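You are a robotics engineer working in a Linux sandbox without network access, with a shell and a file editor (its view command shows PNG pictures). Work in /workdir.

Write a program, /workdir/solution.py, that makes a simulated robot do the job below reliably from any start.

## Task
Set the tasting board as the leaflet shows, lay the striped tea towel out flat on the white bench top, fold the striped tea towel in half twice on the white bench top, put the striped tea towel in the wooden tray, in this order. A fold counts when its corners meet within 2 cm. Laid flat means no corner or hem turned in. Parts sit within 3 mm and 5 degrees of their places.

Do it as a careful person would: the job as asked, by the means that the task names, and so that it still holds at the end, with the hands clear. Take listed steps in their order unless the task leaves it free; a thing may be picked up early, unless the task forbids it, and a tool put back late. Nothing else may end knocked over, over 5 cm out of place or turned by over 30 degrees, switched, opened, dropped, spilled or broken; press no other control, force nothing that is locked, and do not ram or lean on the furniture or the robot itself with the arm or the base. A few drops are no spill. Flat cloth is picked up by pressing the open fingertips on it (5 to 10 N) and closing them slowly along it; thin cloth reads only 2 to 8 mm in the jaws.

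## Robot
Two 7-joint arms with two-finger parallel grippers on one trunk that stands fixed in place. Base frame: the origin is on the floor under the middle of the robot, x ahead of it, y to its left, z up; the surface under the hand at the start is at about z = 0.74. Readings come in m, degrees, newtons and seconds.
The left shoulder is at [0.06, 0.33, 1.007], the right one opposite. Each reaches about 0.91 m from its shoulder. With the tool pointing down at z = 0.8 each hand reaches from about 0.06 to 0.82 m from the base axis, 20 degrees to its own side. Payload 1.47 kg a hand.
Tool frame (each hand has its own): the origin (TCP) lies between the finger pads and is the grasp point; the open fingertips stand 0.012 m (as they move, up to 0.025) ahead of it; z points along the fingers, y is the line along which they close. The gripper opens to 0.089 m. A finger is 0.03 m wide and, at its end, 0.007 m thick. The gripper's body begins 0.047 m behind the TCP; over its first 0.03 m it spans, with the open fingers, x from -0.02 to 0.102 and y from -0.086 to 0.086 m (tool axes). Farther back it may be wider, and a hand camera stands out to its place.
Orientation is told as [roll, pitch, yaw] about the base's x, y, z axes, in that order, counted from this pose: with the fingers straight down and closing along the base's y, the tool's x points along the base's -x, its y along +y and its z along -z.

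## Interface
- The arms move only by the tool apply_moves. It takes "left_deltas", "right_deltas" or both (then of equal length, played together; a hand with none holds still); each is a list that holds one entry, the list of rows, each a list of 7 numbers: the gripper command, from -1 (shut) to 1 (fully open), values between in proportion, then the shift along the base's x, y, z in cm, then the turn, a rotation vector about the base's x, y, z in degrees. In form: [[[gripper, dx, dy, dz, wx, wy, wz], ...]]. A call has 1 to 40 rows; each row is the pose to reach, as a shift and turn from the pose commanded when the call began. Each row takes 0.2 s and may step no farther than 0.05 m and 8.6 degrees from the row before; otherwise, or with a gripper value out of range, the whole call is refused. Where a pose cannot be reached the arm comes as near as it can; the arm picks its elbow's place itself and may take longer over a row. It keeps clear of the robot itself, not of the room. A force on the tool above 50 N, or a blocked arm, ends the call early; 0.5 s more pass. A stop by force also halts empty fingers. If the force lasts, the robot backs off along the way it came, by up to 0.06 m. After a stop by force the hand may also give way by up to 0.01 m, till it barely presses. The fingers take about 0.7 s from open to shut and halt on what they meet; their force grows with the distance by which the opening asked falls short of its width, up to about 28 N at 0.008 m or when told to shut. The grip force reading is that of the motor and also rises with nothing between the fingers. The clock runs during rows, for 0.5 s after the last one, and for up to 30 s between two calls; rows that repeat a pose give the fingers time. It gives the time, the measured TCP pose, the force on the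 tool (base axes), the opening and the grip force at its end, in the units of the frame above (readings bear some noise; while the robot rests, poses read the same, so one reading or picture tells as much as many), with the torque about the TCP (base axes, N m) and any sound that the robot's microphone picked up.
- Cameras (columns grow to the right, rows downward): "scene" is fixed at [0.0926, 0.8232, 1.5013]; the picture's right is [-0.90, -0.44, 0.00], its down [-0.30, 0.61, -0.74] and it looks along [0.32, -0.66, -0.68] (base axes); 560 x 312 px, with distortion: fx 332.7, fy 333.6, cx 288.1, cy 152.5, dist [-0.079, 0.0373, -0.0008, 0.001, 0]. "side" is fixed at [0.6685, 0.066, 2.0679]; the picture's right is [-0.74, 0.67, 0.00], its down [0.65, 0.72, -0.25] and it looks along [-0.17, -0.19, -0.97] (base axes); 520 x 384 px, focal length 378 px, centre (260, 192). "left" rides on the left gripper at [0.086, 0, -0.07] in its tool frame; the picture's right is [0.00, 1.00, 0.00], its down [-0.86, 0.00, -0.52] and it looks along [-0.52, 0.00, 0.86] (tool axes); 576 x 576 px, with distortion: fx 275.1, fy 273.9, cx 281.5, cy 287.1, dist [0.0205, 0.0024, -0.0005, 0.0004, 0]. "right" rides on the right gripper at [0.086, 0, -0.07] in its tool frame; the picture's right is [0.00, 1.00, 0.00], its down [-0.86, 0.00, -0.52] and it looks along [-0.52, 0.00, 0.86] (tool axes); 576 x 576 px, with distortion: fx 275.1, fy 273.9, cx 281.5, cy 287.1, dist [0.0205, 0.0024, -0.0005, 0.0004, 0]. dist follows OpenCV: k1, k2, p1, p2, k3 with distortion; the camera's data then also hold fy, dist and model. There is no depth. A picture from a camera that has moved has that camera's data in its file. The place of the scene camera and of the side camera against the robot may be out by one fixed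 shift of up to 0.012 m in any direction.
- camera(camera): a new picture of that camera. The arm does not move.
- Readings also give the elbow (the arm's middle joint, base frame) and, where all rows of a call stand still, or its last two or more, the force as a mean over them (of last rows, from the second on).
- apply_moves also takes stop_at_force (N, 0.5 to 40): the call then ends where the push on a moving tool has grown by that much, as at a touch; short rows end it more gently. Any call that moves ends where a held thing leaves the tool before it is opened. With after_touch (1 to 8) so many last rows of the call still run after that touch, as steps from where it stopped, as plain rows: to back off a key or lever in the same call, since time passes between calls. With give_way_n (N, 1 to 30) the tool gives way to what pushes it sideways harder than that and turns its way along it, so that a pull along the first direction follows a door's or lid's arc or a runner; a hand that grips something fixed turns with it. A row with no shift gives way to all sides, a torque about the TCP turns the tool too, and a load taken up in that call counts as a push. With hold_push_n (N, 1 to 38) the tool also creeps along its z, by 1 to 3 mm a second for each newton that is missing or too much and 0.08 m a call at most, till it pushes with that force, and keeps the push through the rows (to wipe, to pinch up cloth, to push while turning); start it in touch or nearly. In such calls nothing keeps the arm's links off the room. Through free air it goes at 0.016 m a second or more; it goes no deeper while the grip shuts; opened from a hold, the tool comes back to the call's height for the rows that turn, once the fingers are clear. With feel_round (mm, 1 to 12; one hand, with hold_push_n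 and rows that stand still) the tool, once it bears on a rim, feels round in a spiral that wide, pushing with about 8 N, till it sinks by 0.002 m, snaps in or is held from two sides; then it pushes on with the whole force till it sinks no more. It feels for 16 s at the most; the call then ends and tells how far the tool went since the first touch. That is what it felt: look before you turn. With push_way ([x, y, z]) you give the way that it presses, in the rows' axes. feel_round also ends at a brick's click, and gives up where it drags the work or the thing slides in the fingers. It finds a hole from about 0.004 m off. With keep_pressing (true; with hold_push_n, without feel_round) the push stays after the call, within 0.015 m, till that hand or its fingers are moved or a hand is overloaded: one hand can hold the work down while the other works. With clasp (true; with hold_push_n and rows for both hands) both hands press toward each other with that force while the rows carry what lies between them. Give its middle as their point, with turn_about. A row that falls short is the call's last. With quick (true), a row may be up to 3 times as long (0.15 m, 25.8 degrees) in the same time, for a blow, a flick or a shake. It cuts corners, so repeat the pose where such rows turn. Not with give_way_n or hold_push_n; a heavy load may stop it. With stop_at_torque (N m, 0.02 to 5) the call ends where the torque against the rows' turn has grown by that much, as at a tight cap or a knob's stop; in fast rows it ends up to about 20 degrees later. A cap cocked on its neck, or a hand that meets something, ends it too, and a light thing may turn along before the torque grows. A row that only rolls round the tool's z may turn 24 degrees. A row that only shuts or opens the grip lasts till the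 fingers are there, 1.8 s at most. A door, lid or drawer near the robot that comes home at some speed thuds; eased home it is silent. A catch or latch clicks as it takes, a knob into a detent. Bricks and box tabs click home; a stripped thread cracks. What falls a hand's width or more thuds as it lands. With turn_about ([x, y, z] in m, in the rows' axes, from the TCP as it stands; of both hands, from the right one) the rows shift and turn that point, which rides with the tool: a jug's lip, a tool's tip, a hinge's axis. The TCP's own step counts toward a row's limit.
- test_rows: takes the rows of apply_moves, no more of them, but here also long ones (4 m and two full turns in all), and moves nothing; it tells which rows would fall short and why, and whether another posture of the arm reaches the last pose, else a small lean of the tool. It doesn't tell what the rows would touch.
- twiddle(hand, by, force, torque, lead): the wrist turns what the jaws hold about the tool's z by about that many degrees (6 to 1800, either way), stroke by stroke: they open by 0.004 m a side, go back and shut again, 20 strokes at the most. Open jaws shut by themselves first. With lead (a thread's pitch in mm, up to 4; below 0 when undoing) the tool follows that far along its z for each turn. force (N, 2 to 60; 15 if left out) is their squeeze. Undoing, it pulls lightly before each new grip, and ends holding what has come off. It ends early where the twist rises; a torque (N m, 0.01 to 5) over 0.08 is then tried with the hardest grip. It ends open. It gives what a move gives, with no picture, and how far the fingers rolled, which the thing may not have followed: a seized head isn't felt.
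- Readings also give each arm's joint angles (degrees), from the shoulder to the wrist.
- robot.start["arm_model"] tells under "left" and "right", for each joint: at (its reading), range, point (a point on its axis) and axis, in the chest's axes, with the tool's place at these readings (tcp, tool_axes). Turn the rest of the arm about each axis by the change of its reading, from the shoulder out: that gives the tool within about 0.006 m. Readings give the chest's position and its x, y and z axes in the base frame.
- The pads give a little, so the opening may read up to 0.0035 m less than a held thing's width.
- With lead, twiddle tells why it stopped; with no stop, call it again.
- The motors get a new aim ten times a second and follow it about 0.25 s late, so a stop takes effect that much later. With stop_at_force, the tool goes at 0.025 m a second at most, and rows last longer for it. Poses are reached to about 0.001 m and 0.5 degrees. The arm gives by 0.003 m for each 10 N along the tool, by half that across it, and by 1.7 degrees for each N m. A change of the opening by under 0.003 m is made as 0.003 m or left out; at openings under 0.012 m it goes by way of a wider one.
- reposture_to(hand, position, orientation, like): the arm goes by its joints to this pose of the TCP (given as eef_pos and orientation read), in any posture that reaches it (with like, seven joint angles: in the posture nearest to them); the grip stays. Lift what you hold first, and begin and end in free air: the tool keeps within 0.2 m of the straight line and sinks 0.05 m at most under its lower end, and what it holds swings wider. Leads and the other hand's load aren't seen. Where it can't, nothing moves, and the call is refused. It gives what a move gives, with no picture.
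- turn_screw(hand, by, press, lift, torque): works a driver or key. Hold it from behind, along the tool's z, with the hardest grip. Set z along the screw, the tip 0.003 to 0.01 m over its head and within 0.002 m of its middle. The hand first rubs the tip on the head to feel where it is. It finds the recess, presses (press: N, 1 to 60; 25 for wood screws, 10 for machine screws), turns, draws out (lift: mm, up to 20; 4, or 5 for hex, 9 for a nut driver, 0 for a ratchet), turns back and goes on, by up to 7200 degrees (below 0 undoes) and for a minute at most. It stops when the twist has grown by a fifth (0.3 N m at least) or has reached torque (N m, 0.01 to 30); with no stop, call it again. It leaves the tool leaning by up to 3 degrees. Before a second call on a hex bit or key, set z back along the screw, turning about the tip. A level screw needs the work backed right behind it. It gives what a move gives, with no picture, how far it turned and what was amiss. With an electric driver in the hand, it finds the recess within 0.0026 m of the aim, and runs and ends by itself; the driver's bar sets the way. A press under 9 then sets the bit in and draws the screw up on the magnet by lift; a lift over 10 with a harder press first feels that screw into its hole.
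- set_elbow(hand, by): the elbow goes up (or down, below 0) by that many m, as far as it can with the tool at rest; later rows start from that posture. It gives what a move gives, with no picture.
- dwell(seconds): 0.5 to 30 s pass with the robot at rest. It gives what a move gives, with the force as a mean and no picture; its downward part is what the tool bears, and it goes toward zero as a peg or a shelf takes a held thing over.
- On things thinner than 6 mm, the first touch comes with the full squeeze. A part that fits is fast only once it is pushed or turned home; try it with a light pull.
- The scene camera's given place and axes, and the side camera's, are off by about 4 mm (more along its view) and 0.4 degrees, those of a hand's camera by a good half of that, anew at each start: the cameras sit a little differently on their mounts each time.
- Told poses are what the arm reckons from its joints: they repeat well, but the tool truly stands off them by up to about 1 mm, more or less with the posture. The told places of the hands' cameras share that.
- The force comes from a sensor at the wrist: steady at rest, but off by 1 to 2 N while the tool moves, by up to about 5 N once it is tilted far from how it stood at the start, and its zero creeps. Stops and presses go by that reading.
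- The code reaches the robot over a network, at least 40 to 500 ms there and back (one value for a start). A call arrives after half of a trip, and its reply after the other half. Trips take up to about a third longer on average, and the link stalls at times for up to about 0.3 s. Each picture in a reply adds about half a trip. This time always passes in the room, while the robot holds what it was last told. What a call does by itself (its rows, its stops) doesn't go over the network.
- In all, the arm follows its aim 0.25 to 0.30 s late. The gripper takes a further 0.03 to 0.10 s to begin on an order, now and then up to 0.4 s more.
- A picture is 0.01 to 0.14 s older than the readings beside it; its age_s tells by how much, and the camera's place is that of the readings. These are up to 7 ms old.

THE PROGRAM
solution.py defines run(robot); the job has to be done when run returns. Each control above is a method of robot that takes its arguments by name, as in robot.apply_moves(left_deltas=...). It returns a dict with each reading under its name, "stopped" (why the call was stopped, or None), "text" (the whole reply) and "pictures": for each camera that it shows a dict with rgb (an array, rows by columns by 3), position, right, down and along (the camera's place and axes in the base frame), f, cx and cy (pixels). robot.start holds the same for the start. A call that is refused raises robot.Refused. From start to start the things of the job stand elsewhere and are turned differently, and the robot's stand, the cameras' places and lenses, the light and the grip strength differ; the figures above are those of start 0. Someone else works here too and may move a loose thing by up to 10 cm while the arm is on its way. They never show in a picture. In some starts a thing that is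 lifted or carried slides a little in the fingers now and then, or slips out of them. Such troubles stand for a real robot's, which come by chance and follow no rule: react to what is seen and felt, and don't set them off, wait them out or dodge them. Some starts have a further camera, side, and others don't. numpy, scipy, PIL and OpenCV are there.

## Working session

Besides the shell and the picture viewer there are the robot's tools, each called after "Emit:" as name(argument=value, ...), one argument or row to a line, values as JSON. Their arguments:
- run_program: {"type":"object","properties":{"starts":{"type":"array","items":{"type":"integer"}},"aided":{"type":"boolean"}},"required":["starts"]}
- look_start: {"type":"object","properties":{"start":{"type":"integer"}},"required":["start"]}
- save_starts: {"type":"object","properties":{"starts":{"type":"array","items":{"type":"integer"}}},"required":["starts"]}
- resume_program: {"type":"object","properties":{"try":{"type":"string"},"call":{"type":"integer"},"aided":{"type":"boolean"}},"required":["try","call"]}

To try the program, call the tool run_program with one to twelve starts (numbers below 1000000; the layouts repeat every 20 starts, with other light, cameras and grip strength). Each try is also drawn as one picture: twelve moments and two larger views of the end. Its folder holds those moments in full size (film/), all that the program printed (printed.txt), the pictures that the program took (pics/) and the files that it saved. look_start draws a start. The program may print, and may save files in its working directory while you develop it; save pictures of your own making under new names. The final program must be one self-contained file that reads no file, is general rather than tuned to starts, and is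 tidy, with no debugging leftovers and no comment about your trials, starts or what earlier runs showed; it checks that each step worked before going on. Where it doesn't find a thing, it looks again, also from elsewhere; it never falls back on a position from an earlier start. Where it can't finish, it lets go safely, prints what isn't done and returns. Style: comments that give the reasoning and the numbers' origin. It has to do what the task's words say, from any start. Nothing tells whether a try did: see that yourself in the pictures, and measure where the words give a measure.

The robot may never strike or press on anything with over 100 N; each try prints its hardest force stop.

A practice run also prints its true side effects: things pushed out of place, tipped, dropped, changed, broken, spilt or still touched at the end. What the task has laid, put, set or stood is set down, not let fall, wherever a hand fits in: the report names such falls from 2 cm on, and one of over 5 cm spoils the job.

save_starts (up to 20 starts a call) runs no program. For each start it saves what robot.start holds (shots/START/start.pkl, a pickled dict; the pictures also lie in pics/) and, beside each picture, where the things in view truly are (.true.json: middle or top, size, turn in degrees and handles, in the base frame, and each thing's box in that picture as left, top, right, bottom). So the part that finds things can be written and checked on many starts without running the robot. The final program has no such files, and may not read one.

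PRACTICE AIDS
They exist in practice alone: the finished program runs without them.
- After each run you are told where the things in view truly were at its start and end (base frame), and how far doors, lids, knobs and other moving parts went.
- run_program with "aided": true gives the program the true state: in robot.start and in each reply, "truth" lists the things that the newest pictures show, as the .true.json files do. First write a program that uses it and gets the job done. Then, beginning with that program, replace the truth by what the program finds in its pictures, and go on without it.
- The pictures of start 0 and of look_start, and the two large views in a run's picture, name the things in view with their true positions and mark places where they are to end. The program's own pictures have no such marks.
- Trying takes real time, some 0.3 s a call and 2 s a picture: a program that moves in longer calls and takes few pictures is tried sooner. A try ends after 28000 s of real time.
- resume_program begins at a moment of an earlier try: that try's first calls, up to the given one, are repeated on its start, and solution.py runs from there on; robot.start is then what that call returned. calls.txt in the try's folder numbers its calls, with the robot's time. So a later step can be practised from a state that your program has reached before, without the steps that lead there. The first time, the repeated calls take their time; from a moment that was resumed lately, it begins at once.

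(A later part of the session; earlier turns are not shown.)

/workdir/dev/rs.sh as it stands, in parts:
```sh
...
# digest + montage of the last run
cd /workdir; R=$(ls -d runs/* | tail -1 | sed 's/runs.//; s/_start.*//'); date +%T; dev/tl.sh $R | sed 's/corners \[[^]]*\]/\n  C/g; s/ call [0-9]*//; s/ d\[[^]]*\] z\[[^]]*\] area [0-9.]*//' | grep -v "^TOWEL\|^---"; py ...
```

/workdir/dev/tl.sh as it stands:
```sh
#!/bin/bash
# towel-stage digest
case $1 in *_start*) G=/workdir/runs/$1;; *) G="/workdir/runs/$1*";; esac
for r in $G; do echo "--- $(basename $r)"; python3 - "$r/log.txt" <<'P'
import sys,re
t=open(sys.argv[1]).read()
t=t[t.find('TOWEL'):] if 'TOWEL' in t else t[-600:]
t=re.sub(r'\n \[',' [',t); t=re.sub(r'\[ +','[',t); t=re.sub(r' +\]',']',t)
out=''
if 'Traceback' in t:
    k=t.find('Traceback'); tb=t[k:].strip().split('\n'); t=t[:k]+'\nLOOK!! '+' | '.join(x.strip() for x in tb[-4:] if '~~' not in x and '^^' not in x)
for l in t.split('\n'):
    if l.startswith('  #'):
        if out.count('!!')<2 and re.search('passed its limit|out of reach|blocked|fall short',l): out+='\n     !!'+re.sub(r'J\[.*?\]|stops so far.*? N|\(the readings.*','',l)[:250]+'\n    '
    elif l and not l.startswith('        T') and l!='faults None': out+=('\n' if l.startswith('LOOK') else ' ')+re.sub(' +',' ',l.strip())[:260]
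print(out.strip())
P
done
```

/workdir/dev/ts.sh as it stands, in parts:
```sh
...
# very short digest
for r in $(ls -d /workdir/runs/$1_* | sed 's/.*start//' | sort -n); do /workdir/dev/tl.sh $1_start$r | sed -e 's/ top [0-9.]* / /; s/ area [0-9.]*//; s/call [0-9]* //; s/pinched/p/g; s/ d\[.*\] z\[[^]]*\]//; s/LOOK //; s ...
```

```bash
cd /workdir && cat src/40_board.py
```

```text
# ---------------------------------------------------------------------------- the tasting board

# The leaflet: the cup into the large recess, the lid onto it, a bowl into each small recess.
# width: where the fingers take the part; grip_z: the TCP's height over its foot, which puts
# the pads on the cup's wall, the lid's knob and the bowl's rim; seat: the circle that takes
# it, whose own foot is at seat_z; foot_z: where the part's foot comes to rest, as felt.
Step = namedtuple("Step", "kind width grip_z seat seat_z foot_z")
SET_CUP = Step(CUP, 0.057, 0.058, LARGE_RECESS, BOARD_Z, BOARD_Z - 0.007)
SET_LID = Step(LID, 0.016, 0.043, CUP_MOUTH, SET_CUP.foot_z, SET_CUP.foot_z + 0.049)
SET_BOWL = Step(BOWL, 0.056, 0.044, SMALL_RECESS, BOARD_Z, BOARD_Z - 0.006)
# Of the 3 mm allowed. A part that rides on its seat's edge is 6 mm too high as well, and the
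# slanting view makes that another 3 mm or more.
IN_PLACE = 0.0022
HOME = 0.0022   # a seated part bears within 1 mm of its height; on the edge it is 3 to 6 mm above


class BoardSetter:
    """Sets the parts on the board with the left hand, on whose side they stand."""

    def __init__(self, bench):
        self.bench, self.arms = bench, bench.arms
        self.seats = {}       # the free ones, by their kind
        self.placed = []
        self.taken_at = []    # the poses at which parts have left the bench

    def run(self):
        self.calibrate()
        for step in (SET_CUP, SET_LID, SET_BOWL, SET_BOWL, SET_BOWL):
            self.set_part(step)

    @property
    def hand(self):
        return self.arms.pose["left"]

    def go(self, *poses, **options):
        return self.arms.move({"left": list(poses)}, **options)

    def look_at_board(self, turn, z):
        old = self.bench.board
        pic = self.bench.look_at("left", old.xy, z, mid_yaw("left", old.xy) + turn)
        self.bench.board = find_board(pic) or old
        return pic

    def on_board(self, pic, kind, foot_z):
        board = self.bench.board
        return [xy for xy in find_rings(pic, kind, foot_z, board.xy, 0.2) if board.beside(xy) < 0.01]

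    def calibrate(self):
        """Sees the four recesses from four sides and two heights, to learn the camera's mount."""
        views = []
        for turn, z in 2 * ((-120, 1.0), (-40, 0.89), (40, 1.0), (120, 0.89), (80, 0.95), (0, 0.92)):
            pic = self.look_at_board(turn, z)
            large = self.on_board(pic, LARGE_RECESS, BOARD_Z)[:1]
            small = self.on_board(pic, SMALL_RECESS, BOARD_Z)[:3]
            if len(large + small) == 4:
                middle = np.mean(large + small, 0)
                small.sort(key=lambda xy: (heading(xy - middle) - heading(large[0] - middle)) % 360)
                spots = np.array(large + small)
                if views and np.abs(spots - views[-1][1]).max() > 0.018:   # the board was moved
                    views = []
                views.append((pic, spots))
            if len(views) == 4:
                self.arms.mount["left"], spots = fit_mount(views, BOARD_Z)
                self.seats = {LARGE_RECESS: [spots[0]], SMALL_RECESS: list(spots[1:])}
                log('mount',self.arms.mount['left'])
                return
        raise Failed("the board's recesses were not found")

    def set_part(self, step):
        for _ in range(12):
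            part = self.choose(step)
            if self.take(step, part):
                if part.foot_z > BENCH_Z:
                    self.put_back(step)   # it stood askew; the flat bench rights it
                elif self.put(step):
                    return
            self.review(step)
        raise Failed(f"the {step.kind.name} is not in its place")

    def review(self, step):
        """After a mishap: looks where the board, its parts and its free seats are now."""
        for turn in (0, 70, -70, 130, -130):
            before = self.bench.board.xy
            pic = self.look_at_board(turn, 0.98)
            if dist(before, self.bench.board.xy) > 0.015:
                for part in self.placed:
                    guess = part.xy + self.bench.board.xy - before
                    part.xy = min(self.on_board(pic, part.kind, part.foot_z) or [guess],
                                  key=lambda xy: dist(xy, guess))
            self.bench.parts = [p for p in self.bench.parts if p.foot_z == BENCH_Z] + self.placed
            self.bench.note_parts(pic)
            strays = [xy for xy in self.on_board(pic, step.kind, step.foot_z + 0.003)
                      if all(p.kind is not step.kind or dist(p.xy, xy) > 0.02 for p in self.placed)]
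            for xy in strays:
                self.bench.note(Part(step.kind, xy, step.foot_z + 0.003))
            self.seats[step.seat] = self.on_board(pic, step.seat, step.seat_z)
            if strays or self.seats[step.seat]:
                return

    def choose(self, step):
        """The part of this kind nearest to the board, which clears the way for the rest."""
        if not self.bench.all_parts_seen():
            for pic in self.bench.left_views():
                if self.bench.all_parts_seen() or self.right_bowl(pic):
                    break
        parts = [p for p in self.bench.parts if p.kind is step.kind and p not in self.placed]
        if not parts:
            raise Failed(f"no {step.kind.name} was found")
        return min(parts, key=lambda p: dist(p.xy, self.bench.board.xy))

    def right_bowl(self, pic):
        """Stands up a bowl that this picture shows on its side. True if there was one."""
        for patch in green_patches(pic):
            if patch[0] > self.bench.edge and self.bench.clearance(np.array([[*patch, BENCH_Z]])) > 0.015:
                for turn in (0, 80, -80, 145, -145):
                    self.bench.travel({"left": Pose(patch, 0.9, mid_yaw("left", patch) + turn)}, 2)
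                    found = find_tipped_bowl(self.arms.picture("left"), patch)
                    if found:
                        return self.stand_up(*found)
        return False

    def stand_up(self, rim, way):
        """Takes a tipped bowl across its rim, and leans the hand over till the bowl is upright."""
        step, best = SET_BOWL, (-0.004, None, None)
        for yaw in (wind("left", rim, heading(way) + flip) for flip in (0, 180)):
            for lean in (30, 20, 40, 10, 50):
                grasp = Pose(rim, TIPPED_RIM_Z + 0.004, yaw, -lean * way, step.width + 0.022)
                upright = grasp.but(z=BENCH_Z + step.grip_z, lean=(TIPPED_DEGREES - lean) * way, gap=0.0)
                points = np.vstack([hand_points(grasp), hand_points(upright.but(gap=grasp.gap))])
                room = min(self.bench.clearance(points), points[:, 2].min() - BENCH_Z, 0.005)
                if (room > best[0] and abs(yaw - mid_yaw("left", rim)) < 150
                        and all(NEAREST < stretch("left", p) < FARTHEST for p in (grasp, upright))):
                    best = (room, grasp, upright)
        _, grasp, upright = best
        log('STAND UP',rim,heading(way),grasp and (grasp.yaw,grasp.lean))
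        if grasp is None:
            raise Failed("the hand cannot get at a tipped bowl")
        if self.grasp(step, grasp):
            self.go(grasp.but(z=upright.z + 0.012, gap=0.0), upright.but(z=upright.z + 0.015),
                    step=0.01, turn=5.0)
            self.lower(upright)
            self.let_go(step, Part(BOWL, rim, BENCH_Z)); near(self.arms,BOWL,rim)
        return True

    def grasp_pose(self, step, part):
        """The grasp with most room round the hand; it leans only about the line of closing."""
        best = (-np.inf, None)
        for yaw in mid_yaw("left", part.xy) + np.arange(-135.0, 136.0, 15.0):
            for pitch in (0, 8, -8, 16, -16, 24, -24):
                pose = Pose(part.xy, part.foot_z + step.grip_z, yaw, pitch * direction(yaw),
                            step.width + 0.018)
                if all(NEAREST < stretch("left", pose.but(z=pose.z + up)) < FARTHEST for up in (0, 0.06)):
                    room = min(self.bench.clearance(hand_points(pose), part), 0.02)
                    score = room - 0.0006 * abs(pitch) - 0.00001 * abs(yaw - self.hand.yaw)
                    if room > -0.004 and score > best[0]:
                        best = (score, pose)
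        if best[1] is None:
            raise Failed(f"the hand cannot get at the {step.kind.name}")
        return best[1]

    def see_again(self, part):
        """Corrects the part's place from a new picture, or forgets the part if it isn't there."""
        pic = self.arms.picture("left")
        self.bench.parts = [p for p in self.bench.parts if p is not part]
        found = find_rings(pic, part.kind, part.foot_z, part.xy, 0.05)
        self.bench.note_parts(pic, part.xy, 0.17)
        if found:
            part.xy = found[0]
            self.bench.note(part)
        return bool(found)

    def grasp(self, step, pose):
        """Goes down round the part and shuts the fingers. True if they hold its width."""
        above = pose.but(z=pose.z + 0.04)
        if dist(self.hand.pos, above.pos) > 0.03:
            self.bench.travel({"left": above})
        self.go(above, rest=1)
        if self.go(pose, step=0.008, stop_at_force=4):
            self.arms.grip({"left": 0.0})
            if abs(self.arms.gap("left") - step.width) < 0.005:
                return True
            self.arms.grip({"left": pose.gap})
        self.go(above)
        log('MISSED',step.kind.name)
        return False

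    def take(self, step, part):
        """Grips the part; one on the bench is first seen once more from just above."""
        pose = self.grasp_pose(step, part)
        for _ in range(3 if part.foot_z == BENCH_Z else 0):
            self.bench.travel({"left": pose.but(z=pose.z + 0.05, gap=FULL_GAP)}, rest=2)
            if not self.see_again(part):
                return False
            if dist(part.xy, pose.xy) < 0.012:
                # Seen from here, a rim's rounded lip reads 0.7 mm too far from the camera.
                pose = pose.but(xy=part.xy - 0.0007 * direction(pose.yaw))
                break
            pose = self.grasp_pose(step, part)
        if part.foot_z == BENCH_Z:
            self.taken_at.append(pose)
        self.bench.parts.remove(part)
        return self.grasp(step, pose)

    def load(self, step, pose):
        """Points on the hand and on the part in it."""
        rim = [(*(pose.xy + 0.03 * way), pose.z - step.grip_z + up)
               for way in AROUND[::6] for up in (0.0, step.kind.rim)]
        return np.vstack([hand_points(pose.but(gap=step.width)), rim])

    def lowest(self, step, pose):
        """The pose, raised till hand and part clear everything by 11 mm."""
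        for z in np.arange(pose.z, 1.0, 0.005):
            if self.bench.clearance(self.load(step, pose.but(z=z))) > 0.011:
                break
        return pose.but(z=z)

    def carry(self, step, goal):
        """Carries the part low, round things rather than over them, so that a slip is no fall."""
        start = self.hand
        floor = BENCH_Z + step.grip_z + 0.008
        pitch = start.lean @ direction(start.yaw)
        count = int(max(dist(start.xy, goal.xy) / 0.02, abs(start.yaw - goal.yaw) / 7.0)) + 2
        routes = []
        for bow in (0.0, 0.05, -0.05, 0.1, -0.1):
            route = []
            for t in np.linspace(0.0, 1.0, count):
                pose = start.toward(goal, t)
                aside = bow * np.sin(np.pi * t) * left_of(unit(goal.xy - start.xy))
                route.append(self.lowest(step, Pose(pose.xy + aside, floor, pose.yaw,
                                                    pitch * direction(pose.yaw), 0.0)))
            if bow == 0.0 or all(p.xy[0] > self.bench.edge + 0.04
                                 and NEAREST < stretch("left", p) < FARTHEST for p in route):
                routes.append((np.mean([p.z for p in route]) + 0.05 * abs(bow), route))
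        route = min(routes, key=lambda r: r[0])[1]
        heights = np.array([p.z for p in route[:-1]] + [goal.z])
        route = [p.but(z=heights[max(i - 1, 0):i + 2].max()) for i, p in enumerate(route)]
        self.go(*route, goal, step=0.016, turn=6.0, rest=2)
        if abs(self.arms.gap("left") - step.width) < 0.008:
            return True
        log('LOST',self.arms.gap('left'))
        self.arms.grip({"left": step.width + 0.014})
        return False

    def lower(self, pose):
        """Lowers the part till it bears. Gives how far above the pose that is."""
        self.go(pose.but(z=self.hand.z), step=0.02, rest=1)
        if self.go(pose.but(z=min(pose.z + 0.009, self.hand.z)), step=0.005, stop_at_force=3):
            self.go(pose.but(z=pose.z - 0.01), step=0.0015, stop_at_force=3)
        log('touch',self.hand.z-pose.z)
        return self.hand.z - pose.z

    def feel_in(self, pose):
        """Lowers the part into its seat, which has 1 mm of play. Gives how high it stays."""
        first = self.lower(pose)
        if HOME < first < 0.009:   # on the seat's edge, unless it has sunk in the fingers
            for way in AROUND[::12]:
                self.go(self.hand.but(z=pose.z + first + 0.009))
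                if self.lower(pose.but(xy=pose.xy + 0.0016 * way)) < HOME:
                    break
        return self.hand.z - pose.z

    def let_go(self, step, part):
        """Opens and draws back to where the camera sees the part. True if it does."""
        self.arms.grip({"left": step.width + 0.014})
        z = part.foot_z + step.grip_z
        self.go(self.hand.but(z=z + 0.045), self.hand.but(z=z + 0.055, gap=FULL_GAP), step=0.02, rest=2)
        return self.see_again(part)

    def put_back(self, step, sunk=0.0):
        """Stands the held part where some part has stood, but well in from the bench's edge."""
        held = step._replace(grip_z=step.grip_z + sunk)
        pitch = self.hand.lean @ direction(self.hand.yaw)
        poses = [Pose((max(p.xy[0], self.bench.edge + 0.06), p.xy[1] + aside), BENCH_Z + held.grip_z,
                      p.yaw, pitch * direction(p.yaw), 0.0)
                 for p in self.taken_at for aside in (0.0, 0.03, 0.06)]
        pose = max(poses, key=lambda p: min(self.bench.clearance(self.load(held, p)), 0.02)
                   - 0.02 * dist(p.xy, self.hand.xy) - (not NEAREST < stretch("left", p) < FARTHEST))
        self.go(self.lowest(held, self.hand), step=0.01)
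        if self.carry(held, self.lowest(held, pose.but(z=pose.z + 0.012))):
            self.lower(pose)
            self.let_go(step, Part(step.kind, pose.xy, BENCH_Z))

    def seat_poses(self, step, seat):
        """Poses to set the part down from and to see the seat from, past the part."""
        pitch = self.hand.lean @ direction(self.hand.yaw)
        z = step.foot_z + step.grip_z
        best = (-np.inf, None, None)
        for yaw in mid_yaw("left", seat) + np.arange(-135.0, 136.0, 7.5):
            down = Pose(seat, z, yaw, pitch * direction(yaw), 0.0)
            view = self.lowest(step, down.but(xy=seat + (step.seat.edge + 0.02) * direction(yaw),
                                              z=z + 0.03))
            if NEAREST < stretch("left", down) and stretch("left", view) < FARTHEST:
                points = hand_points(down.but(gap=step.width + 0.014))
                room = min(self.bench.clearance(points[points[:, 2] > BOARD_Z + 0.005]), 0.012)
                score = room - 0.08 * (view.z - z) - 0.00001 * abs(yaw - self.hand.yaw)
                best = max(best, (score, down, view), key=lambda b: b[0])
        if best[1] is None:
            raise Failed("the board is out of reach")
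        return best[1:]

    def put(self, step):
        """Sets the held part on a seat, the farthest first. True if it is seen to sit there."""
        seats = self.seats[step.seat]
        if not seats:
            return self.put_back(step)
        seat = max(seats, key=lambda s: dist(s, self.hand.xy))
        down, view = self.seat_poses(step, seat)
        if not self.carry(step, view):
            return False
        pic = self.arms.picture("left")
        found = find_rings({**pic, "gap": FULL_GAP}, step.seat, step.seat_z, seat, 0.04)
        if not found or dist(found[0], seat) > 0.012:
            log('PUT BACK',found)
            return self.put_back(step)
        # Two measures that agree are better than one; if they don't, the board has shifted.
        spot = (found[0] + seat) / 2 if dist(found[0], seat) < 0.002 else found[0]
        too_high = self.feel_in(down.but(xy=spot))
        if too_high > HOME:
            log('TOO HIGH'); near(self.arms,step.kind,self.hand.xy)
            return self.put_back(step, too_high)
        part = Part(step.kind, spot, step.foot_z)
        ok=self.let_go(step, part); log('PUT',step.kind.name,ok,part.xy-spot,'seat moved',found[0]-seat); near(self.arms,step.kind,self.hand.xy)
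        if not ok or dist(part.xy, spot) > IN_PLACE:
            return False
        self.placed.append(part)
        self.seats[step.seat] = [s for s in seats if s is not seat]
        if step is SET_CUP:
            self.seats[CUP_MOUTH] = [spot]
        return True
```

```bash
cd /workdir && grep -v "^  #" runs/073_start12/log.txt | head -30 | cut -c1-200; ls runs/073_start12 | head -40 | tr '\n' ' '; ls runs/073_start12/pics | head -30| tr '\n' ' '; for s in 1 2 0 18; do dev/tl.sh 073_start$s | sed -e 's/ top [0-9.]* / /; s/ area [0-9.]*//; s/call [0-9]* //; s/pinched 0.00/p/g; s/ z\[[^]]*\]//; s/LOOK //; s/open //; s/ yaw [-0-9]*//g' | cut -c1-170 | head -22; done
```

```text
mount [-0.0009 -0.0028 -0.0026 -0.0019  0.0104  0.0013]
touch 0.0007
PUT brewing cup True [-0.0006 -0.0022] seat moved [0.0004 0.0007]
      true [-0.0008 -0.0019] foot 0.751 tilt 0
touch 0.008
PUT BACK []
touch -0.0001
PUT BACK []
touch 0.0004
PUT BACK []
touch 0.0002
PUT BACK []
touch 0.0014
PUT BACK []
touch 0.0003
PUT BACK []
touch 0.0004
PUT BACK []
touch -0.0001
PUT BACK []
touch 0.0002
PUT BACK []
touch 0
PUT BACK []
touch -0.0003
Traceback (most recent call last):
  File "solution.py", line 2002, in run
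    B.survey(); BoardSetter(B).run(); save_bench(B)
                ~~~~~~~~~~~~~~~~~~^^
  File "solution.py", line 758, in run
c003_right.pkl c005_left.pkl c007_left.pkl c009_left.pkl c011_left.pkl c013_left.pkl c015_left.pkl c017_left.pkl c019_left.pkl c024_left.pkl c030_left.pkl c033_left.pkl c035_left.pkl c037_left.pkl c049_left.pkl c052_left.pkl c054_left.pkl c056_left.pkl c058_left.pkl c063_left.pkl c071_left.pkl c074_left.pkl c076_left.pkl c078_left.pkl c083_left.pkl c091_left.pkl c094_left.pkl c096_left.pkl c098_left.pkl c103_left.pkl c111_left.pkl c114_left.pkl c116_left.pkl c121_left.pkl c129_left.pkl c132_left.pkl c134_left.pkl c139_left.pkl c147_left.pkl c150_left.pkl 000_left.json 000_left.png 000_right.json 000_right.png 000_scene.json 000_scene.png 000_side.json 000_side.png 003_right.json 003_right.png 006_left.json 006_left.png 008_left.json 008_left.png 011_left.json 011_left.png 013_left.json 013_left.png 016_left.json 016_left.png 018_left.json 018_left.png 021_left.json 021_left.png 023_left.json 023_left.png 030_left.json 030_left.png 037_left.json 037_left.png --- 073_start1
TOWEL origin [0.2194 -0.406]
1 0.24 d[94 113 135 97 208 64] take l 89 is c2@45 pinched 0.0115 trail l
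2 0.31 d[41 154 313 184 331 176] take r 80 is c0@50 p84 span 0.322 l0u r0u trail r
3 0.33 d[93 21 253 306 308 257] take l 83 is c3@98 p28 EXC an arm was held up
4 0.35 d[195 56 140 236 184 182] take l 93 is c0@7 p25 trail l
5 0.31 d[199 90 132 353 331 165] take r 87 is c3@2 p28 span 0.3223 l0c r0c trail l
6 0.38 d[205 136 189 348 394 170] take r 41 is c2@5 p95 span 0.4226 l0c r0u
7 0.59 d[214 98 365 370 452 267]
8 0.59 d[213 98 365 374 455 268] take l 61 is c1@5 p25 trail l
9 0.43 d[186 232 239 288 57 456] take r 53 is c3@2 p31 span 0.4615 l0u r0u
10 0.55 d[265 265 383 314 121 473] by place take r 32 is c0@11 p36 span 0.2412 l0u r0u
11 0.53 d[269 272 371 324 111 453] take l 45 is c1@8 p28 trail l
12 0.41 d[214 237 289 267 77 449] take r 80 is c3@6 p31 span 0.4492 l0u r0c
13 0.51 d[264 241 369 334 130 462] take r 92 is c0@5 p28 span 0.2596 l0u r0c
LOOK!! v=W.spread_out(); log('FLAT',A.reply['clock'],'call',S.n) | File "solution.py", line 1499, in spread_out | raise Failed("the towel does not lie flat") | <run_path>
--- 073_start2
TOWEL origin [0.2691 -0.3057]
1 0.24 d[97 121 153 100 209 104] take l 86 is c3@16 p24 trail l
2 0.4 d[212 222 205 215 29 426] take r 67 is c1@14 p33 span 0.4103 l180c r0u
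3 0.51 d[249 250 326 345 113 449] take r 76 is c2@33 p27 span 0.1947 l89c r0c
4 0.7 d[201 250 364 304 415 387] slide 0.1293 2
5 0.88 d[199 252 387 383 434 456] WIPE 1 r 0.007655 WIPE 2 l 0.01199 WIPE 3 r 0.01624
6 0.85 d[202 272 392 381 429 473] faults [7. 8. 1. 4. 6. 19. 39.] take l 87 is c1@6 EXC a hand did not get to the cloth
7 0.85 d[202 272 392 381 429 473] WIPE 1 r 0.008346
8 0.85 d[204 271 392 382 431 474] faults [7. 8. 1. 3. 6. 18. 39.] HEM lay_out is c3@9 c2@8 p39 0.0027
9 0.74 d[204 244 335 356 391 431] slide 0.09485 2
10 0.88 d[202 243 392 394 441 461] faults [2. 4. 6. 6. 8. 5. 40.] HEM lay_out is c3@20 c2@6 p45 0.0027
11 0.76 d[204 234 334 353 389 425] slide 0.08795 2
12 0.88 d[204 238 393 384 442 451] WIPE 3 r 0.0105
13 0.88 d[204 237 392 388 442 454] faults [3. 4. 8. 5. 11. 5. 39.] HEM lay_away is c3@27 c2@6 p63 0.0024
14 0.79 d[243 223 333 294 401 378] take l 90 is c0@10 p84 trail l
15 0.33 d[123 102 265 292 378 192] take r 66 is c2@19 p36 span 0.3912 l0u r0u
16 0.53 d[176 210 315 360 404 199] by place take r 13 is c1@9 p45 EXC the hands would meet
17 0.44 d[103 220 316 234 263 202] take l 89 is c3@22 p33 trail l
18 0.38 d[57 87 276 291 227 345] take r 95 is c1@85 p75 span 0.3337 l180c r0u trail l
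19 0.35 d[60 115 261 319 257 341] take r 53 is c1@3 p24 span 0.3828 l180c r0u trail r
20 0.3 d[30 108 243 325 217 350] NOT WHOLE take l 80 is c3@53 p45 span 0.3674 r0u l0u trail l
--- 073_start0
TOWEL origin [0.2148 -0.4049]
1 0.22 d[70 64 126 111 170 84] take l 36 is c0@47 p49 trail l
2 0.24 d[53 115 203 126 241 89] NOT WHOLE take r 65 is c2@49 p35 span 0.3225 l0u r0u trail r
3 0.31 d[52 48 245 248 295 197] take l 85 is c0@56 p32 span 0.3586 r0u l0c trail l
4 0.32 d[60 77 307 297 367 238] take r 94 is c2@1 p46 span 0.3767 l0c r0u trail r
5 0.4 d[132 263 299 176 428 80] take l 96 is c0@4 p28 span 0.4302 r0u l0c
6 0.54 d[234 245 316 363 447 137]
7 0.56 d[242 245 316 373 460 137] take l 93 is c3@1 p38 trail l
8 0.45 d[153 157 267 234 119 383] take r 92 is c1@104 p32 span 0.3263 l180c r0c trail l
9 0.36 d[119 142 238 256 125 374] take r 78 is c1@41 p38 span 0.4028 l180c r0c
10 0.48 d[161 243 326 354 188 409] take r 91 is c2@5 p32 span 0.2365 l90c r0c
11 0.8 d[289 280 320 329 424 439] slide 0.1098 2
12 0.99 d[289 291 393 394 486 492] faults [4. 0. 2. 3. 4. 2. 5.] FLAT 650.4 call 264 mount [-0.0007 -0.0018 0. -0.0053 -0.0023 -0.0006] corner errors (0, -3) (-1, 1) (1, 
lack 0.003832 0.99 d[289 291 393 394 486 492] p28 0.0028 track 0.01 8
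hanging (4,-146,23) (13,142,23) (-3,147,20) (-14,-142,20) 0.0028 0.0028
off (1,-146,2) (1,146,13) (0,147,3) (-1,-147,1)
13 0.51 d[292 294 1 2 293 293] RES f1 pairs 2 10 all 294 fit [194. 292.] box [200. 296.] corners [0.529 -0.132 0.745] (-126,74,-3) (127,-72,8) (127,-73,-2) (-128,73,-4)
before (-149,0,2) (143,0,13) (143,-1,3) (-150,-2,1) own -3 -2.9 p56 0.0056
shut (-121,1,1) (123,7,11) (123,4,3) (-126,-1,1) track 0.01 8
hanging (-11,3,20) (17,-5,28) (1,-5,17) (-6,6,14) 0.0053 0.0049
     !!  #304 749.9s/1653 apply  l n20 [0.4878, -0.119, 0.7733] [40.1, 0.0, -120.0] F[-0.3, -1.4, 0.0] g0.0053/17.3  r n20 [0.4103, -0.2512, 0.7745] [-39.5, 0.0, 59.7] F[
--- 073_start18
TOWEL origin [0.2185 -0.3077]
1 0.28 d[88 129 159 165 213 172] take l 64 is c2@48 p32 trail l
2 0.38 d[149 86 271 306 385 210] take r 70 is c0@10 p4 span 0.3945 l0u r0u
3 0.49 d[241 193 351 354 413 189] take r 83 is c3@2 p29 span 0.2177 l0u r0c
4 0.64 d[76 218 319 389 394 328] take l 91 is c0@5 p32 trail l
5 0.44 d[161 155 282 285 440 129] take r 85 is c2@5 p36 span 0.4255 l180c r0c
6 0.49 d[250 231 320 370 449 138] take r 85 is c1@2 p29 span 0.2353 l90c r0c
7 0.82 d[285 291 329 331 443 434] slide 0.1049 2
8 1.0 d[290 292 396 394 495 486] faults [3. 2. 2. 1. 3. 2. 5.] FLAT 459.6 call 182 mount [-0.001 -0.0009 0.0009 -0.0021 0.0023 0.0025] corner errors (2, 0) (-2, -2) (1, -
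lack 0.00901 1.0 d[290 292 396 394 495 486]
9 1.0 d[291 293 396 395 494 491]
lack 0.00334 1.0 d[291 293 396 395 494 491] p29 0.0029 track 0.01 8
hanging (-18,-146,21) (-2,144,20) (1,147,20) (19,-144,21) 0.0029 0.0029
off (-2,-149,1) (-1,145,1) (1,149,3) (2,-146,5)
10 0.51 d[294 295 5 5 298 291] RES f1 pairs 7 5 all 298 fit [195. 292.] box [200. 297.] corners [0.53 -0.033 0.742] (-130,72,-2) (125,-74,-2) (130,-74,0) (-125,74,2)
before (-153,-4,1) (141,0,1) (145,3,3) (-150,1,5) own -2.6 -3.7 p72 0.0036
shut (-130,0,1) (127,2,1) (131,4,3) (-125,5,5)
again (-147,-1,1) (138,2,1) (140,5,3) (-145,2,6) own -4.2 -3.2 p65 0.0043
shut (-128,-4,1) (127,-2,1) (130,1,3) (-124,-1,5) track 0.01 8
hanging (10,1,21) (12,3,20) (10,-8,26) (-31,4,30) 0.0043 0.004
off (6,-2,1) (12,0,3) (7,-7,4) (-25,9,1)
```

```bash
cd /workdir && cat src/20_camera.py src/30_room.py
```

```text
# ---------------------------------------------------------------------------- pictures

def project(pic, points):
    """Pixels of base-frame points (OpenCV's lens model); NaN behind the camera."""
    d = np.asarray(points, float) - pic["position"]
    depth = d @ pic["along"]
    depth = np.where(depth > 1e-3, depth, np.nan)
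    x, y = (d @ pic["right"]) / depth, (d @ pic["down"]) / depth
    if pic.get("dist") is not None:
        k1, k2, p1, p2, k3 = pic["dist"]
        r2 = x * x + y * y
        gain = 1 + r2 * (k1 + r2 * (k2 + r2 * k3))
        x, y = (x * gain + 2 * p1 * x * y + p2 * (r2 + 2 * x * x),
                y * gain + p1 * (r2 + 2 * y * y) + 2 * p2 * x * y)
    return np.stack([pic["cx"] + pic["f"] * x, pic["cy"] + pic.get("fy", pic["f"]) * y], -1)


def camera_axes(pic):
    return np.column_stack([pic["right"], pic["down"], pic["along"]])


def remounted(pic, mount):
    """The picture with its camera shifted (m) and turned (rad) by mount, in its own axes."""
    right, down, along = (camera_axes(pic) @ Rotation.from_rotvec(mount[3:]).as_matrix()).T
    return {**pic, "position": pic["position"] + camera_axes(pic) @ mount[:3],
            "right": right, "down": down, "along": along}


def fit_mount(views, z):
    """How the camera sits on its mount, and where some spots at height z truly are.

    Each view is a picture and where it puts the spots; the right mount makes the views agree.
    """
    def places(mount):
        for pic, spots in views:
            true = remounted(pic, mount)
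            rays = np.column_stack([spots, np.full(len(spots), z)]) - pic["position"]
            rays = rays @ camera_axes(pic) @ camera_axes(true).T
            yield true["position"][:2] + rays[:, :2] * (z - true["position"][2]) / rays[:, 2:]

    def disagreement(mount):
        seen = np.array(list(places(mount)))
        # Spots are good to 0.4 mm; the mount is said to be off by 2.5 mm and 0.25 degrees.
        return np.concatenate([(seen - seen.mean(0)).ravel() / 0.0004,
                               mount[:3] / 0.0025, mount[3:] / np.radians(0.25)])

    mount = least_squares(disagreement, np.zeros(6), x_scale=0.002, loss="soft_l1").x
    return mount, np.mean(list(places(mount)), 0)


def unobstructed(pic, uv):
    """Pixels of a hand camera that its fingers, what they hold and the gripper leave free."""
    u, v = uv[..., 0], uv[..., 1]
    if pic["gap"] > 0.08:
        free = (v < 330) | ((u > 192) & (u < 374) & (v < 495))
    else:
        free = v < 296
    return free & (u > 1) & (u < 574) & (v > 1)


class Plan:
    """A hand camera's picture redrawn as seen from straight above, true to scale at height z.

    Rows run along x and columns along y. The colours are divided by the bench top's, which
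    takes out the light and the colour cast.
    """

    def __init__(self, pic, z, centre=None, reach=0.45, cell=0.001):
        if centre is None:
            centre = pic["position"][:2] + 0.12 * unit(pic["along"][:2])
        self.pic, self.z, self.cell = pic, z, cell
        self.low = np.asarray(centre, float) - reach
        xs, ys = (np.arange(a, a + 2 * r, cell) for a, r in zip(self.low, np.broadcast_to(reach, 2)))
        self.xy = np.stack(np.meshgrid(xs, ys, indexing="ij"), -1)
        uv = project(pic, np.dstack([self.xy, np.full(self.xy.shape[:2], z)]))
        uv = np.nan_to_num(uv, nan=-9.0).astype(np.float32)
        self.seen = unobstructed(pic, uv)
        self.colour = cv2.remap(balanced(pic), uv[..., 0], uv[..., 1], cv2.INTER_LINEAR,
                                borderMode=cv2.BORDER_REPLICATE)

    def sample(self, image, xy):
        """The image's values at base-frame places, from the nearest cell."""
        index = np.rint((np.asarray(xy) - self.low) / self.cell).astype(int)
        return image[np.clip(index[..., 0], 0, image.shape[0] - 1),
                     np.clip(index[..., 1], 0, image.shape[1] - 1)]

    def disc(self, diameter):
        size = 2 * int(diameter / self.cell / 2) + 1
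        return cv2.getStructuringElement(cv2.MORPH_ELLIPSE, (size, size))

    def closed(self, mask, diameter):
        return cv2.morphologyEx(mask.astype(np.uint8), cv2.MORPH_CLOSE, self.disc(diameter)) > 0

    def opened(self, mask, diameter):
        return cv2.morphologyEx(mask.astype(np.uint8), cv2.MORPH_OPEN, self.disc(diameter)) > 0

    def outlines(self, mask):
        """Each blob's outline in base-frame metres, the largest blob first."""
        found, _ = cv2.findContours(mask.astype(np.uint8), cv2.RETR_EXTERNAL, cv2.CHAIN_APPROX_NONE)
        found = sorted(found, key=cv2.contourArea, reverse=True)
        return [self.low + self.cell * c[:, 0, ::-1] for c in found]

    def filled(self, outline):
        mask = np.zeros(self.seen.shape, np.uint8)
        cells = np.rint((outline - self.low) / self.cell).astype(np.int32)[:, ::-1]
        return cv2.fillPoly(mask, [np.ascontiguousarray(cells)], 1) > 0

    def shows_all(self, outline):
        """Whether the picture shows some 5 mm all round this outline."""
        round_it = outline[:, None] + 0.005 * np.array([[1, 0], [-1, 0], [0, 1], [0, -1]])
        inside = (round_it > self.low).all() and (round_it < self.xy[-1, -1]).all()
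        return bool(inside and self.sample(self.seen, round_it).all())


def balanced(pic):
    """The picture divided by the bench top's colour: the commonest bright, nearly grey one."""
    if "balanced" not in pic:
        rgb = pic["rgb"].astype(np.float32) + 1.0
        pixels = rgb[:296:3, ::3].reshape(-1, 3)
        tint = pixels[:, 2] / pixels[:, 0]
        grey = pixels[(tint > 0.62) & (tint < 1.25)]
        grey = grey if len(grey) > 500 else pixels
        bright = grey[grey.sum(1) >= np.percentile(grey.sum(1), 55)]
        pic["balanced"] = rgb / np.median(bright, axis=0)
    return pic["balanced"]


def area_of(outline):
    return cv2.contourArea(outline.astype(np.float32))


# ---------------------------------------------------------------------------- the bench

BENCH_Z = 0.74
CLEAR_Z = 0.87                     # a TCP this high has its fingers above the lidded cup
CAMERA_OUT, CAMERA_UP = 0.086, 0.07
# Sizes as the hand cameras measure them.
BOARD_SIDE, BOARD_Z = 0.149, BENCH_Z + 0.018
TRAY_SIZE, TRAY_FLOOR_Z, TRAY_RIM_Z, TRAY_WALL = (0.225, 0.28), BENCH_Z + 0.005, BENCH_Z + 0.025, 0.008


class Block:
    """An upright obstacle: a rectangle, grown by a radius, up to a height."""

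    def __init__(self, xy, top, size=(0.0, 0.0), yaw=0.0, radius=0.0):
        self.xy, self.size = np.array(xy, float), np.array(size, float)
        self.top, self.yaw, self.radius = top, yaw, radius

    @classmethod
    def round_outline(cls, outline, top):
        """The smallest block round an outline; its yaw is that of its shorter side."""
        xy, size, yaw = cv2.minAreaRect((1000 * outline).astype(np.float32))
        yaw += 90.0 if size[0] > size[1] else 0.0
        return cls(np.array(xy) / 1000, top, np.sort(size) / 1000, (yaw + 90.0) % 180.0 - 90.0)

    @property
    def axes(self):
        return np.array([direction(self.yaw), direction(self.yaw + 90.0)])

    @property
    def corners(self):
        return self.xy + (np.array([(-1, -1), (1, -1), (1, 1), (-1, 1)]) * self.size / 2) @ self.axes

    def beside(self, xy):
        """Level distance of places from the block; below zero inside it."""
        out = np.abs((np.asarray(xy)[..., :2] - self.xy) @ self.axes.T) - self.size / 2
        return (np.linalg.norm(np.maximum(out, 0), axis=-1) + np.minimum(out.max(-1), 0)
                - self.radius)

    def clearance(self, points):
        return np.maximum(self.beside(points), points[..., 2] - self.top).min()


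def dark_wood(plan):
    red, _, blue = np.moveaxis(plan.colour, -1, 0)
    return plan.opened((red < 0.62) & (blue < 0.42) & (red > 1.15 * blue) & plan.seen, 0.004)


def find_board(pic):
    plan = Plan(pic, BOARD_Z, cell=0.0015)
    for outline in plan.outlines(dark_wood(plan))[:4]:
        block = Block.round_outline(outline, BOARD_Z)
        # A slanting view adds up to 18 mm of the board's side to its top.
        if (np.abs(block.size - BOARD_SIDE - 0.006) < 0.014).all() and plan.shows_all(outline):
            return block
    return None


def find_tray(pic):
    """The tray, and whether all of it shows."""
    plan = Plan(pic, TRAY_RIM_Z, cell=0.0015)
    red, green, blue = np.moveaxis(plan.colour, -1, 0)
    wood = plan.opened((red > 1.6 * blue) & (green > 1.3 * blue) & (red > 0.3) & plan.seen, 0.005)
    for outline in plan.outlines(plan.closed(wood, 0.01))[:4]:
        block = Block.round_outline(cv2.convexHull(outline.astype(np.float32))[:, 0], TRAY_RIM_Z)
        if plan.shows_all(outline):
            if (np.abs(block.size - TRAY_SIZE) < 0.02).all():
                return block, True
        elif area_of(outline) > 0.015 and (block.size < np.add(TRAY_SIZE, 0.03)).all():
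            return block, False
    return None, False


def find_front_edge(pic, tray):
    """The x of the bench's front edge: the first long colour step from the tray toward the robot."""
    near = tray.corners[:, 0].min()
    plan = Plan(pic, BENCH_Z, (near - 0.09, tray.xy[1] + 0.55), (0.09, 0.35), cell=0.002)
    step = np.abs(np.log(plan.colour[3:] / plan.colour[:-3])).sum(2)
    seen = plan.seen[3:] & plan.seen[:-3]
    steps = np.array([np.median(s[ok]) if ok.sum() > 100 else 0.0 for s, ok in zip(step, seen)])
    clear = np.flatnonzero(steps > 0.25)   # the edge makes 0.4 or more, a row of parts up to 0.15
    return plan.xy[clear[-1], 0, 0] + 0.001 if len(clear) else None


def find_leaflet(pic, board):
    """The leaning card behind the board as four steps, told by its prints of the board."""
    plan = Plan(pic, BENCH_Z, board.xy + (0.28, 0.0), (0.17, 0.3), cell=0.002)
    prints = [o for o in plan.outlines(dark_wood(plan))
              if 0.001 < area_of(o) < 0.03 and board.beside(o).min() > 0.02]
    if not prints:
        return None
    # The card has a blank margin round its prints, is 0.42 wide, 0.265 high and 0.19 deep.
    front, right = np.vstack(prints).min(0) - (0.035, 0.04)
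    return [Block((front + back + 0.15, right + 0.25), BENCH_Z + up, (0.3, 0.5))
            for back, up in ((0.0, 0.06), (0.04, 0.13), (0.09, 0.19), (0.13, 0.27))]


# ---------------------------------------------------------------------------- round things

# edge: radius of the sharpest circle in a picture, at height rim over the thing's foot;
# outward: whether the picture gets brighter (or, if green, greener) outward across it.
Kind = namedtuple("Kind", "name edge rim outward green height")
CUP = Kind("brewing cup", 0.0254, 0.056, 1, False, 0.056)
CUP_MOUTH = Kind("cup's mouth", 0.029, 0.055, -1, False, 0.056)   # its outer edge, over dark wood
LID = Kind("lid", 0.0295, 0.009, -1, False, 0.029)
BOWL = Kind("bowl", 0.0248, 0.038, 1, True, 0.038)
LARGE_RECESS = Kind("large recess", 0.025, 0.0, 1, False, 0.0)
SMALL_RECESS = Kind("small recess", 0.0171, 0.0, 1, False, 0.0)


def channel(colour, green):
    if green:
        return 3 * np.log(colour[..., 1] / np.sqrt(colour[..., 0] * colour[..., 2]))
    return np.log(colour.sum(-1))


def pixel_size(pic, xy, z):
    return dist(pic["position"], (*xy, z)) / pic["f"]


def fit_ring(pic, kind, xy, z):
    """Middle and radius of the kind's edge near xy, and the share of the circle that fits."""
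    steps = np.arange(-0.004, 0.0041, 0.00025)
    radius, scatter = kind.edge, max(0.0004, 0.0001 + 0.35 * pixel_size(pic, xy, z))
    for _ in range(3):
        places = xy + AROUND[:, None] * (radius + steps)[:, None]
        uv = project(pic, np.dstack([places, np.full(places.shape[:2], z)]))
        uv = np.nan_to_num(uv, nan=-9.0).astype(np.float32)
        profiles = channel(cv2.remap(balanced(pic), uv[..., 0], uv[..., 1], cv2.INTER_LINEAR,
                                     borderMode=cv2.BORDER_REPLICATE), kind.green)
        slope = kind.outward * cv2.GaussianBlur(np.gradient(profiles, axis=1), (9, 3), 1.5)
        weight = np.maximum(slope - 0.6 * slope.max(1, keepdims=True), 0) + 1e-9
        out = weight @ steps / weight.sum(1)
        clear = slope.max(1) > 0.004
        if clear.sum() < 18:
            return xy, radius, 0.0
        design = np.column_stack([AROUND, np.ones(len(AROUND))])[clear]
        fit = least_squares(lambda p: (design @ p - out[clear]) / scatter, np.zeros(3),
                            x_scale=0.001, loss="cauchy")
        xy, radius = xy + fit.x[:2], radius + fit.x[2]
    return xy, radius, np.sum(np.abs(fit.fun) < 2.0) / len(AROUND)


def looks_like(plan, kind, xy):
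    """Tells the kinds apart by their colours on circles inside and outside the edge."""
    def colour(out):
        return np.median(plan.sample(plan.colour, xy + AROUND * (kind.edge + out)), 0)

    inside, outside = colour(-0.004), colour(0.0015)
    if kind is BOWL:      # a green rim
        return channel(outside, True) > 0.15 and inside.mean() > 0.25
    if kind is CUP:       # a white rim round a shaded hollow
        return channel(outside, True) < 0.1 and 0.2 < inside.mean() < 0.87 * outside.mean() > 0.5
    if kind is LID:       # a white disc with no hollow
        return colour(-0.009).mean() > max(0.6, 0.8 * colour(-0.002).mean(), 1.06 * colour(0.003).mean())
    if kind is CUP_MOUTH:
        return inside.mean() > outside.mean()
    return inside.mean() < 0.88 * outside.mean() < 0.55 and outside[0] > 1.1 * outside[2]   # wood


def find_rings(pic, kind, foot_z, centre=None, reach=0.45):
    """The middles of all things of this kind that stand at foot_z, the clearest first."""
    plan = Plan(pic, foot_z + kind.rim, centre, reach)
    image = cv2.GaussianBlur(channel(plan.colour, kind.green), (0, 0), 0.8)
    gx, gy = np.gradient(image)
    # Only the way of each slope counts, once it is clearly above the grain (2 % a mm).
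    scale = kind.outward * plan.seen / (np.hypot(gx, gy) + 0.02)
    half = int(kind.edge / plan.cell) + 3
    kx, ky = np.mgrid[-half:half + 1, -half:half + 1].astype(np.float32)
    band = np.exp(-0.5 * (np.hypot(kx, ky) - kind.edge / plan.cell) ** 2 / 0.5)
    band /= band.sum() * kind.edge / plan.cell
    score = (cv2.filter2D((gx * scale).astype(np.float32), -1, kx * band)
             + cv2.filter2D((gy * scale).astype(np.float32), -1, ky * band))
    peaks = (score > 0.3) & (score == cv2.dilate(score, np.ones((31, 31), np.uint8)))
    # Chance marks make up two thirds of a circle at most; less will do where one is expected.
    expected = reach < 0.06
    found, enough = [], 0.5 if expected else 0.67
    for xy in plan.xy[peaks][np.argsort(-score[peaks])][:10]:
        xy, radius, share = fit_ring(pic, kind, xy, plan.z)
        # Blur draws an edge in by up to a pixel, a colour edge by up to two.
        slack = 0.0006 + (2.0 if kind.green else 0.8) * pixel_size(pic, xy, plan.z)
        if (share > enough and abs(radius - kind.edge) < slack
                and (expected and share > 0.8 or looks_like(plan, kind, xy))
                and all(dist(xy, other) > 0.02 for other in found)):
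            found.append(xy)
    return found


# A bowl on its side rests on its foot and its belly.
TIPPED_DEGREES, TIPPED_RIM_Z = 60.0, BENCH_Z + 0.0325


def green_patches(pic):
    plan = Plan(pic, BENCH_Z + 0.025, cell=0.0015)
    green = plan.opened((channel(plan.colour, True) > 0.2) & plan.seen, 0.01)
    return [o.mean(0) for o in plan.outlines(green) if area_of(o) > 0.0006]


def find_tipped_bowl(pic, patch):
    """The middle of the rim of a bowl on its side, and the level way in which it opens."""
    fits = []
    for way in AROUND[::2]:
        # Turning the camera about the supposed rim makes that rim a level ring.
        rim = np.append(patch + 0.018 * way, TIPPED_RIM_Z)
        turn = Rotation.from_rotvec([*(-TIPPED_DEGREES * left_of(way)), 0.0], degrees=True)
        eye = turn.apply(pic["position"] - rim)
        if unit(eye)[2] > 0.5:
            turned = {**pic, "position": rim + eye, "balanced": balanced(pic),
                      **{k: turn.apply(pic[k]) for k in ("right", "down", "along")}}
            for xy in find_rings(turned, BOWL, rim[2] - BOWL.rim, rim[:2], 0.05)[:1]:
                sight = turn.inv().apply(np.append(xy, rim[2]) - turned["position"])
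                xy_true = (pic["position"] + sight * (rim - pic["position"])[2] / sight[2])[:2]
                fits.append((fit_ring(turned, BOWL, xy, rim[2])[2], xy_true, way))
    share, xy, way = max(fits, key=lambda f: f[0], default=(0.0, None, None))
    return (xy, way) if share > 0.7 else None
```

```bash
cd /workdir && cat dev/ld.py | head -40; grep -n -B2 "PUT BACK" runs/073_start12/log.txt | cut -c1-200 | head -12; grep -n "camera" runs/073_start12/log.txt | head -22 | tr '\n' ' '; ls runs/073_start12/pics/*left.png | head -24 | tail -14 | tr '\n' ' '
```

```text
import pickle,glob,json,cv2,numpy as np,os,re
def load_run(run):
    """list of (n,cam,pic,meta) in order"""
    out=[]
    pk=sorted(glob.glob(run+'/c[0-9]*_*.pkl'),key=lambda f:int(re.findall(r'/c(\d+)_',f)[0]))
    pics=sorted([f for f in glob.glob(run+'/pics/*.png') if not os.path.basename(f).startswith('000_')],key=lambda f:int(os.path.basename(f).split('_')[0]))
    J=[(f,json.load(open(f[:-4]+'.json'))) for f in pics]; j=0
    for f in pk:
        d=pickle.load(open(f,'rb')); cam=f[:-4].split('_')[-1]; p=d['pic']
        while j<len(J) and not (J[j][0].endswith(cam+'.png') and np.allclose(J[j][1]['position'],p['position'],atol=2e-4)): j+=1
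        if j==len(J): break
        p['gap']=d['r'].get(cam+'_finger_gap',0.089)
        for k in ('position','right','down','along'): p[k]=np.array(p[k],float)
        p['rgb']=cv2.imread(J[j][0])[...,::-1].copy(); j+=1
        out.append((int(re.findall(r'/c(\d+)_',f)[0]),cam,p,d))
    return out

def load_src(G):
    exec(''.join(open(f).read() for f in sorted(glob.glob('/workdir/src/[1-8]*.py'))),G)
67-  #62 109.7s/162 apply  l n20 [0.5017, 0.3027, 0.8386] [-0.1, 0.3, 95.8] F[0.07, -0.11, -1.17] g0.0568/21.3 J[68, 14, -65, 132, 19, 43, -95] 
68-  #63 camera left
69:PUT BACK []
--
89-  #82 144.8s/202 apply  l n20 [0.5082, 0.3025, 0.8387] [-0.3, 0.0, 88.4] F[0.0, 0.02, -1.07] g0.0564/21.9 J[62, 13, -59, 131, 17, 42, -101] 
90-  #83 camera left
91:PUT BACK []
--
111-  #102 179.4s/244 apply  l n20 [0.5086, 0.3026, 0.8383] [0.0, 0.2, 88.4] F[-0.15, -0.01, -0.91] g0.0564/22.0 J[57, 12, -54, 131, 15, 42, -99] 
112-  #103 camera left
113:PUT BACK []
--
3:  #3 camera right 5:  #5 camera left 7:  #7 camera left 9:  #9 camera left 11:  #11 camera left 13:  #13 camera left 15:  #15 camera left 17:  #17 camera left 20:  #19 camera left 25:  #24 camera left 32:  #30 camera left 37:  #33 camera left 39:  #35 camera left 41:  #37 camera left 54:  #49 camera left 57:  #52 camera left 59:  #54 camera left 61:  #56 camera left 63:  #58 camera left 68:  #63 camera left 78:  #71 camera left 81:  #74 camera left runs/073_start12/pics/037_left.png runs/073_start12/pics/041_left.png runs/073_start12/pics/043_left.png runs/073_start12/pics/046_left.png runs/073_start12/pics/061_left.png runs/073_start12/pics/064_left.png runs/073_start12/pics/067_left.png runs/073_start12/pics/069_left.png runs/073_start12/pics/072_left.png runs/073_start12/pics/078_left.png runs/073_start12/pics/088_left.png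 runs/073_start12/pics/091_left.png runs/073_start12/pics/094_left.png runs/073_start12/pics/096_left.png 
```

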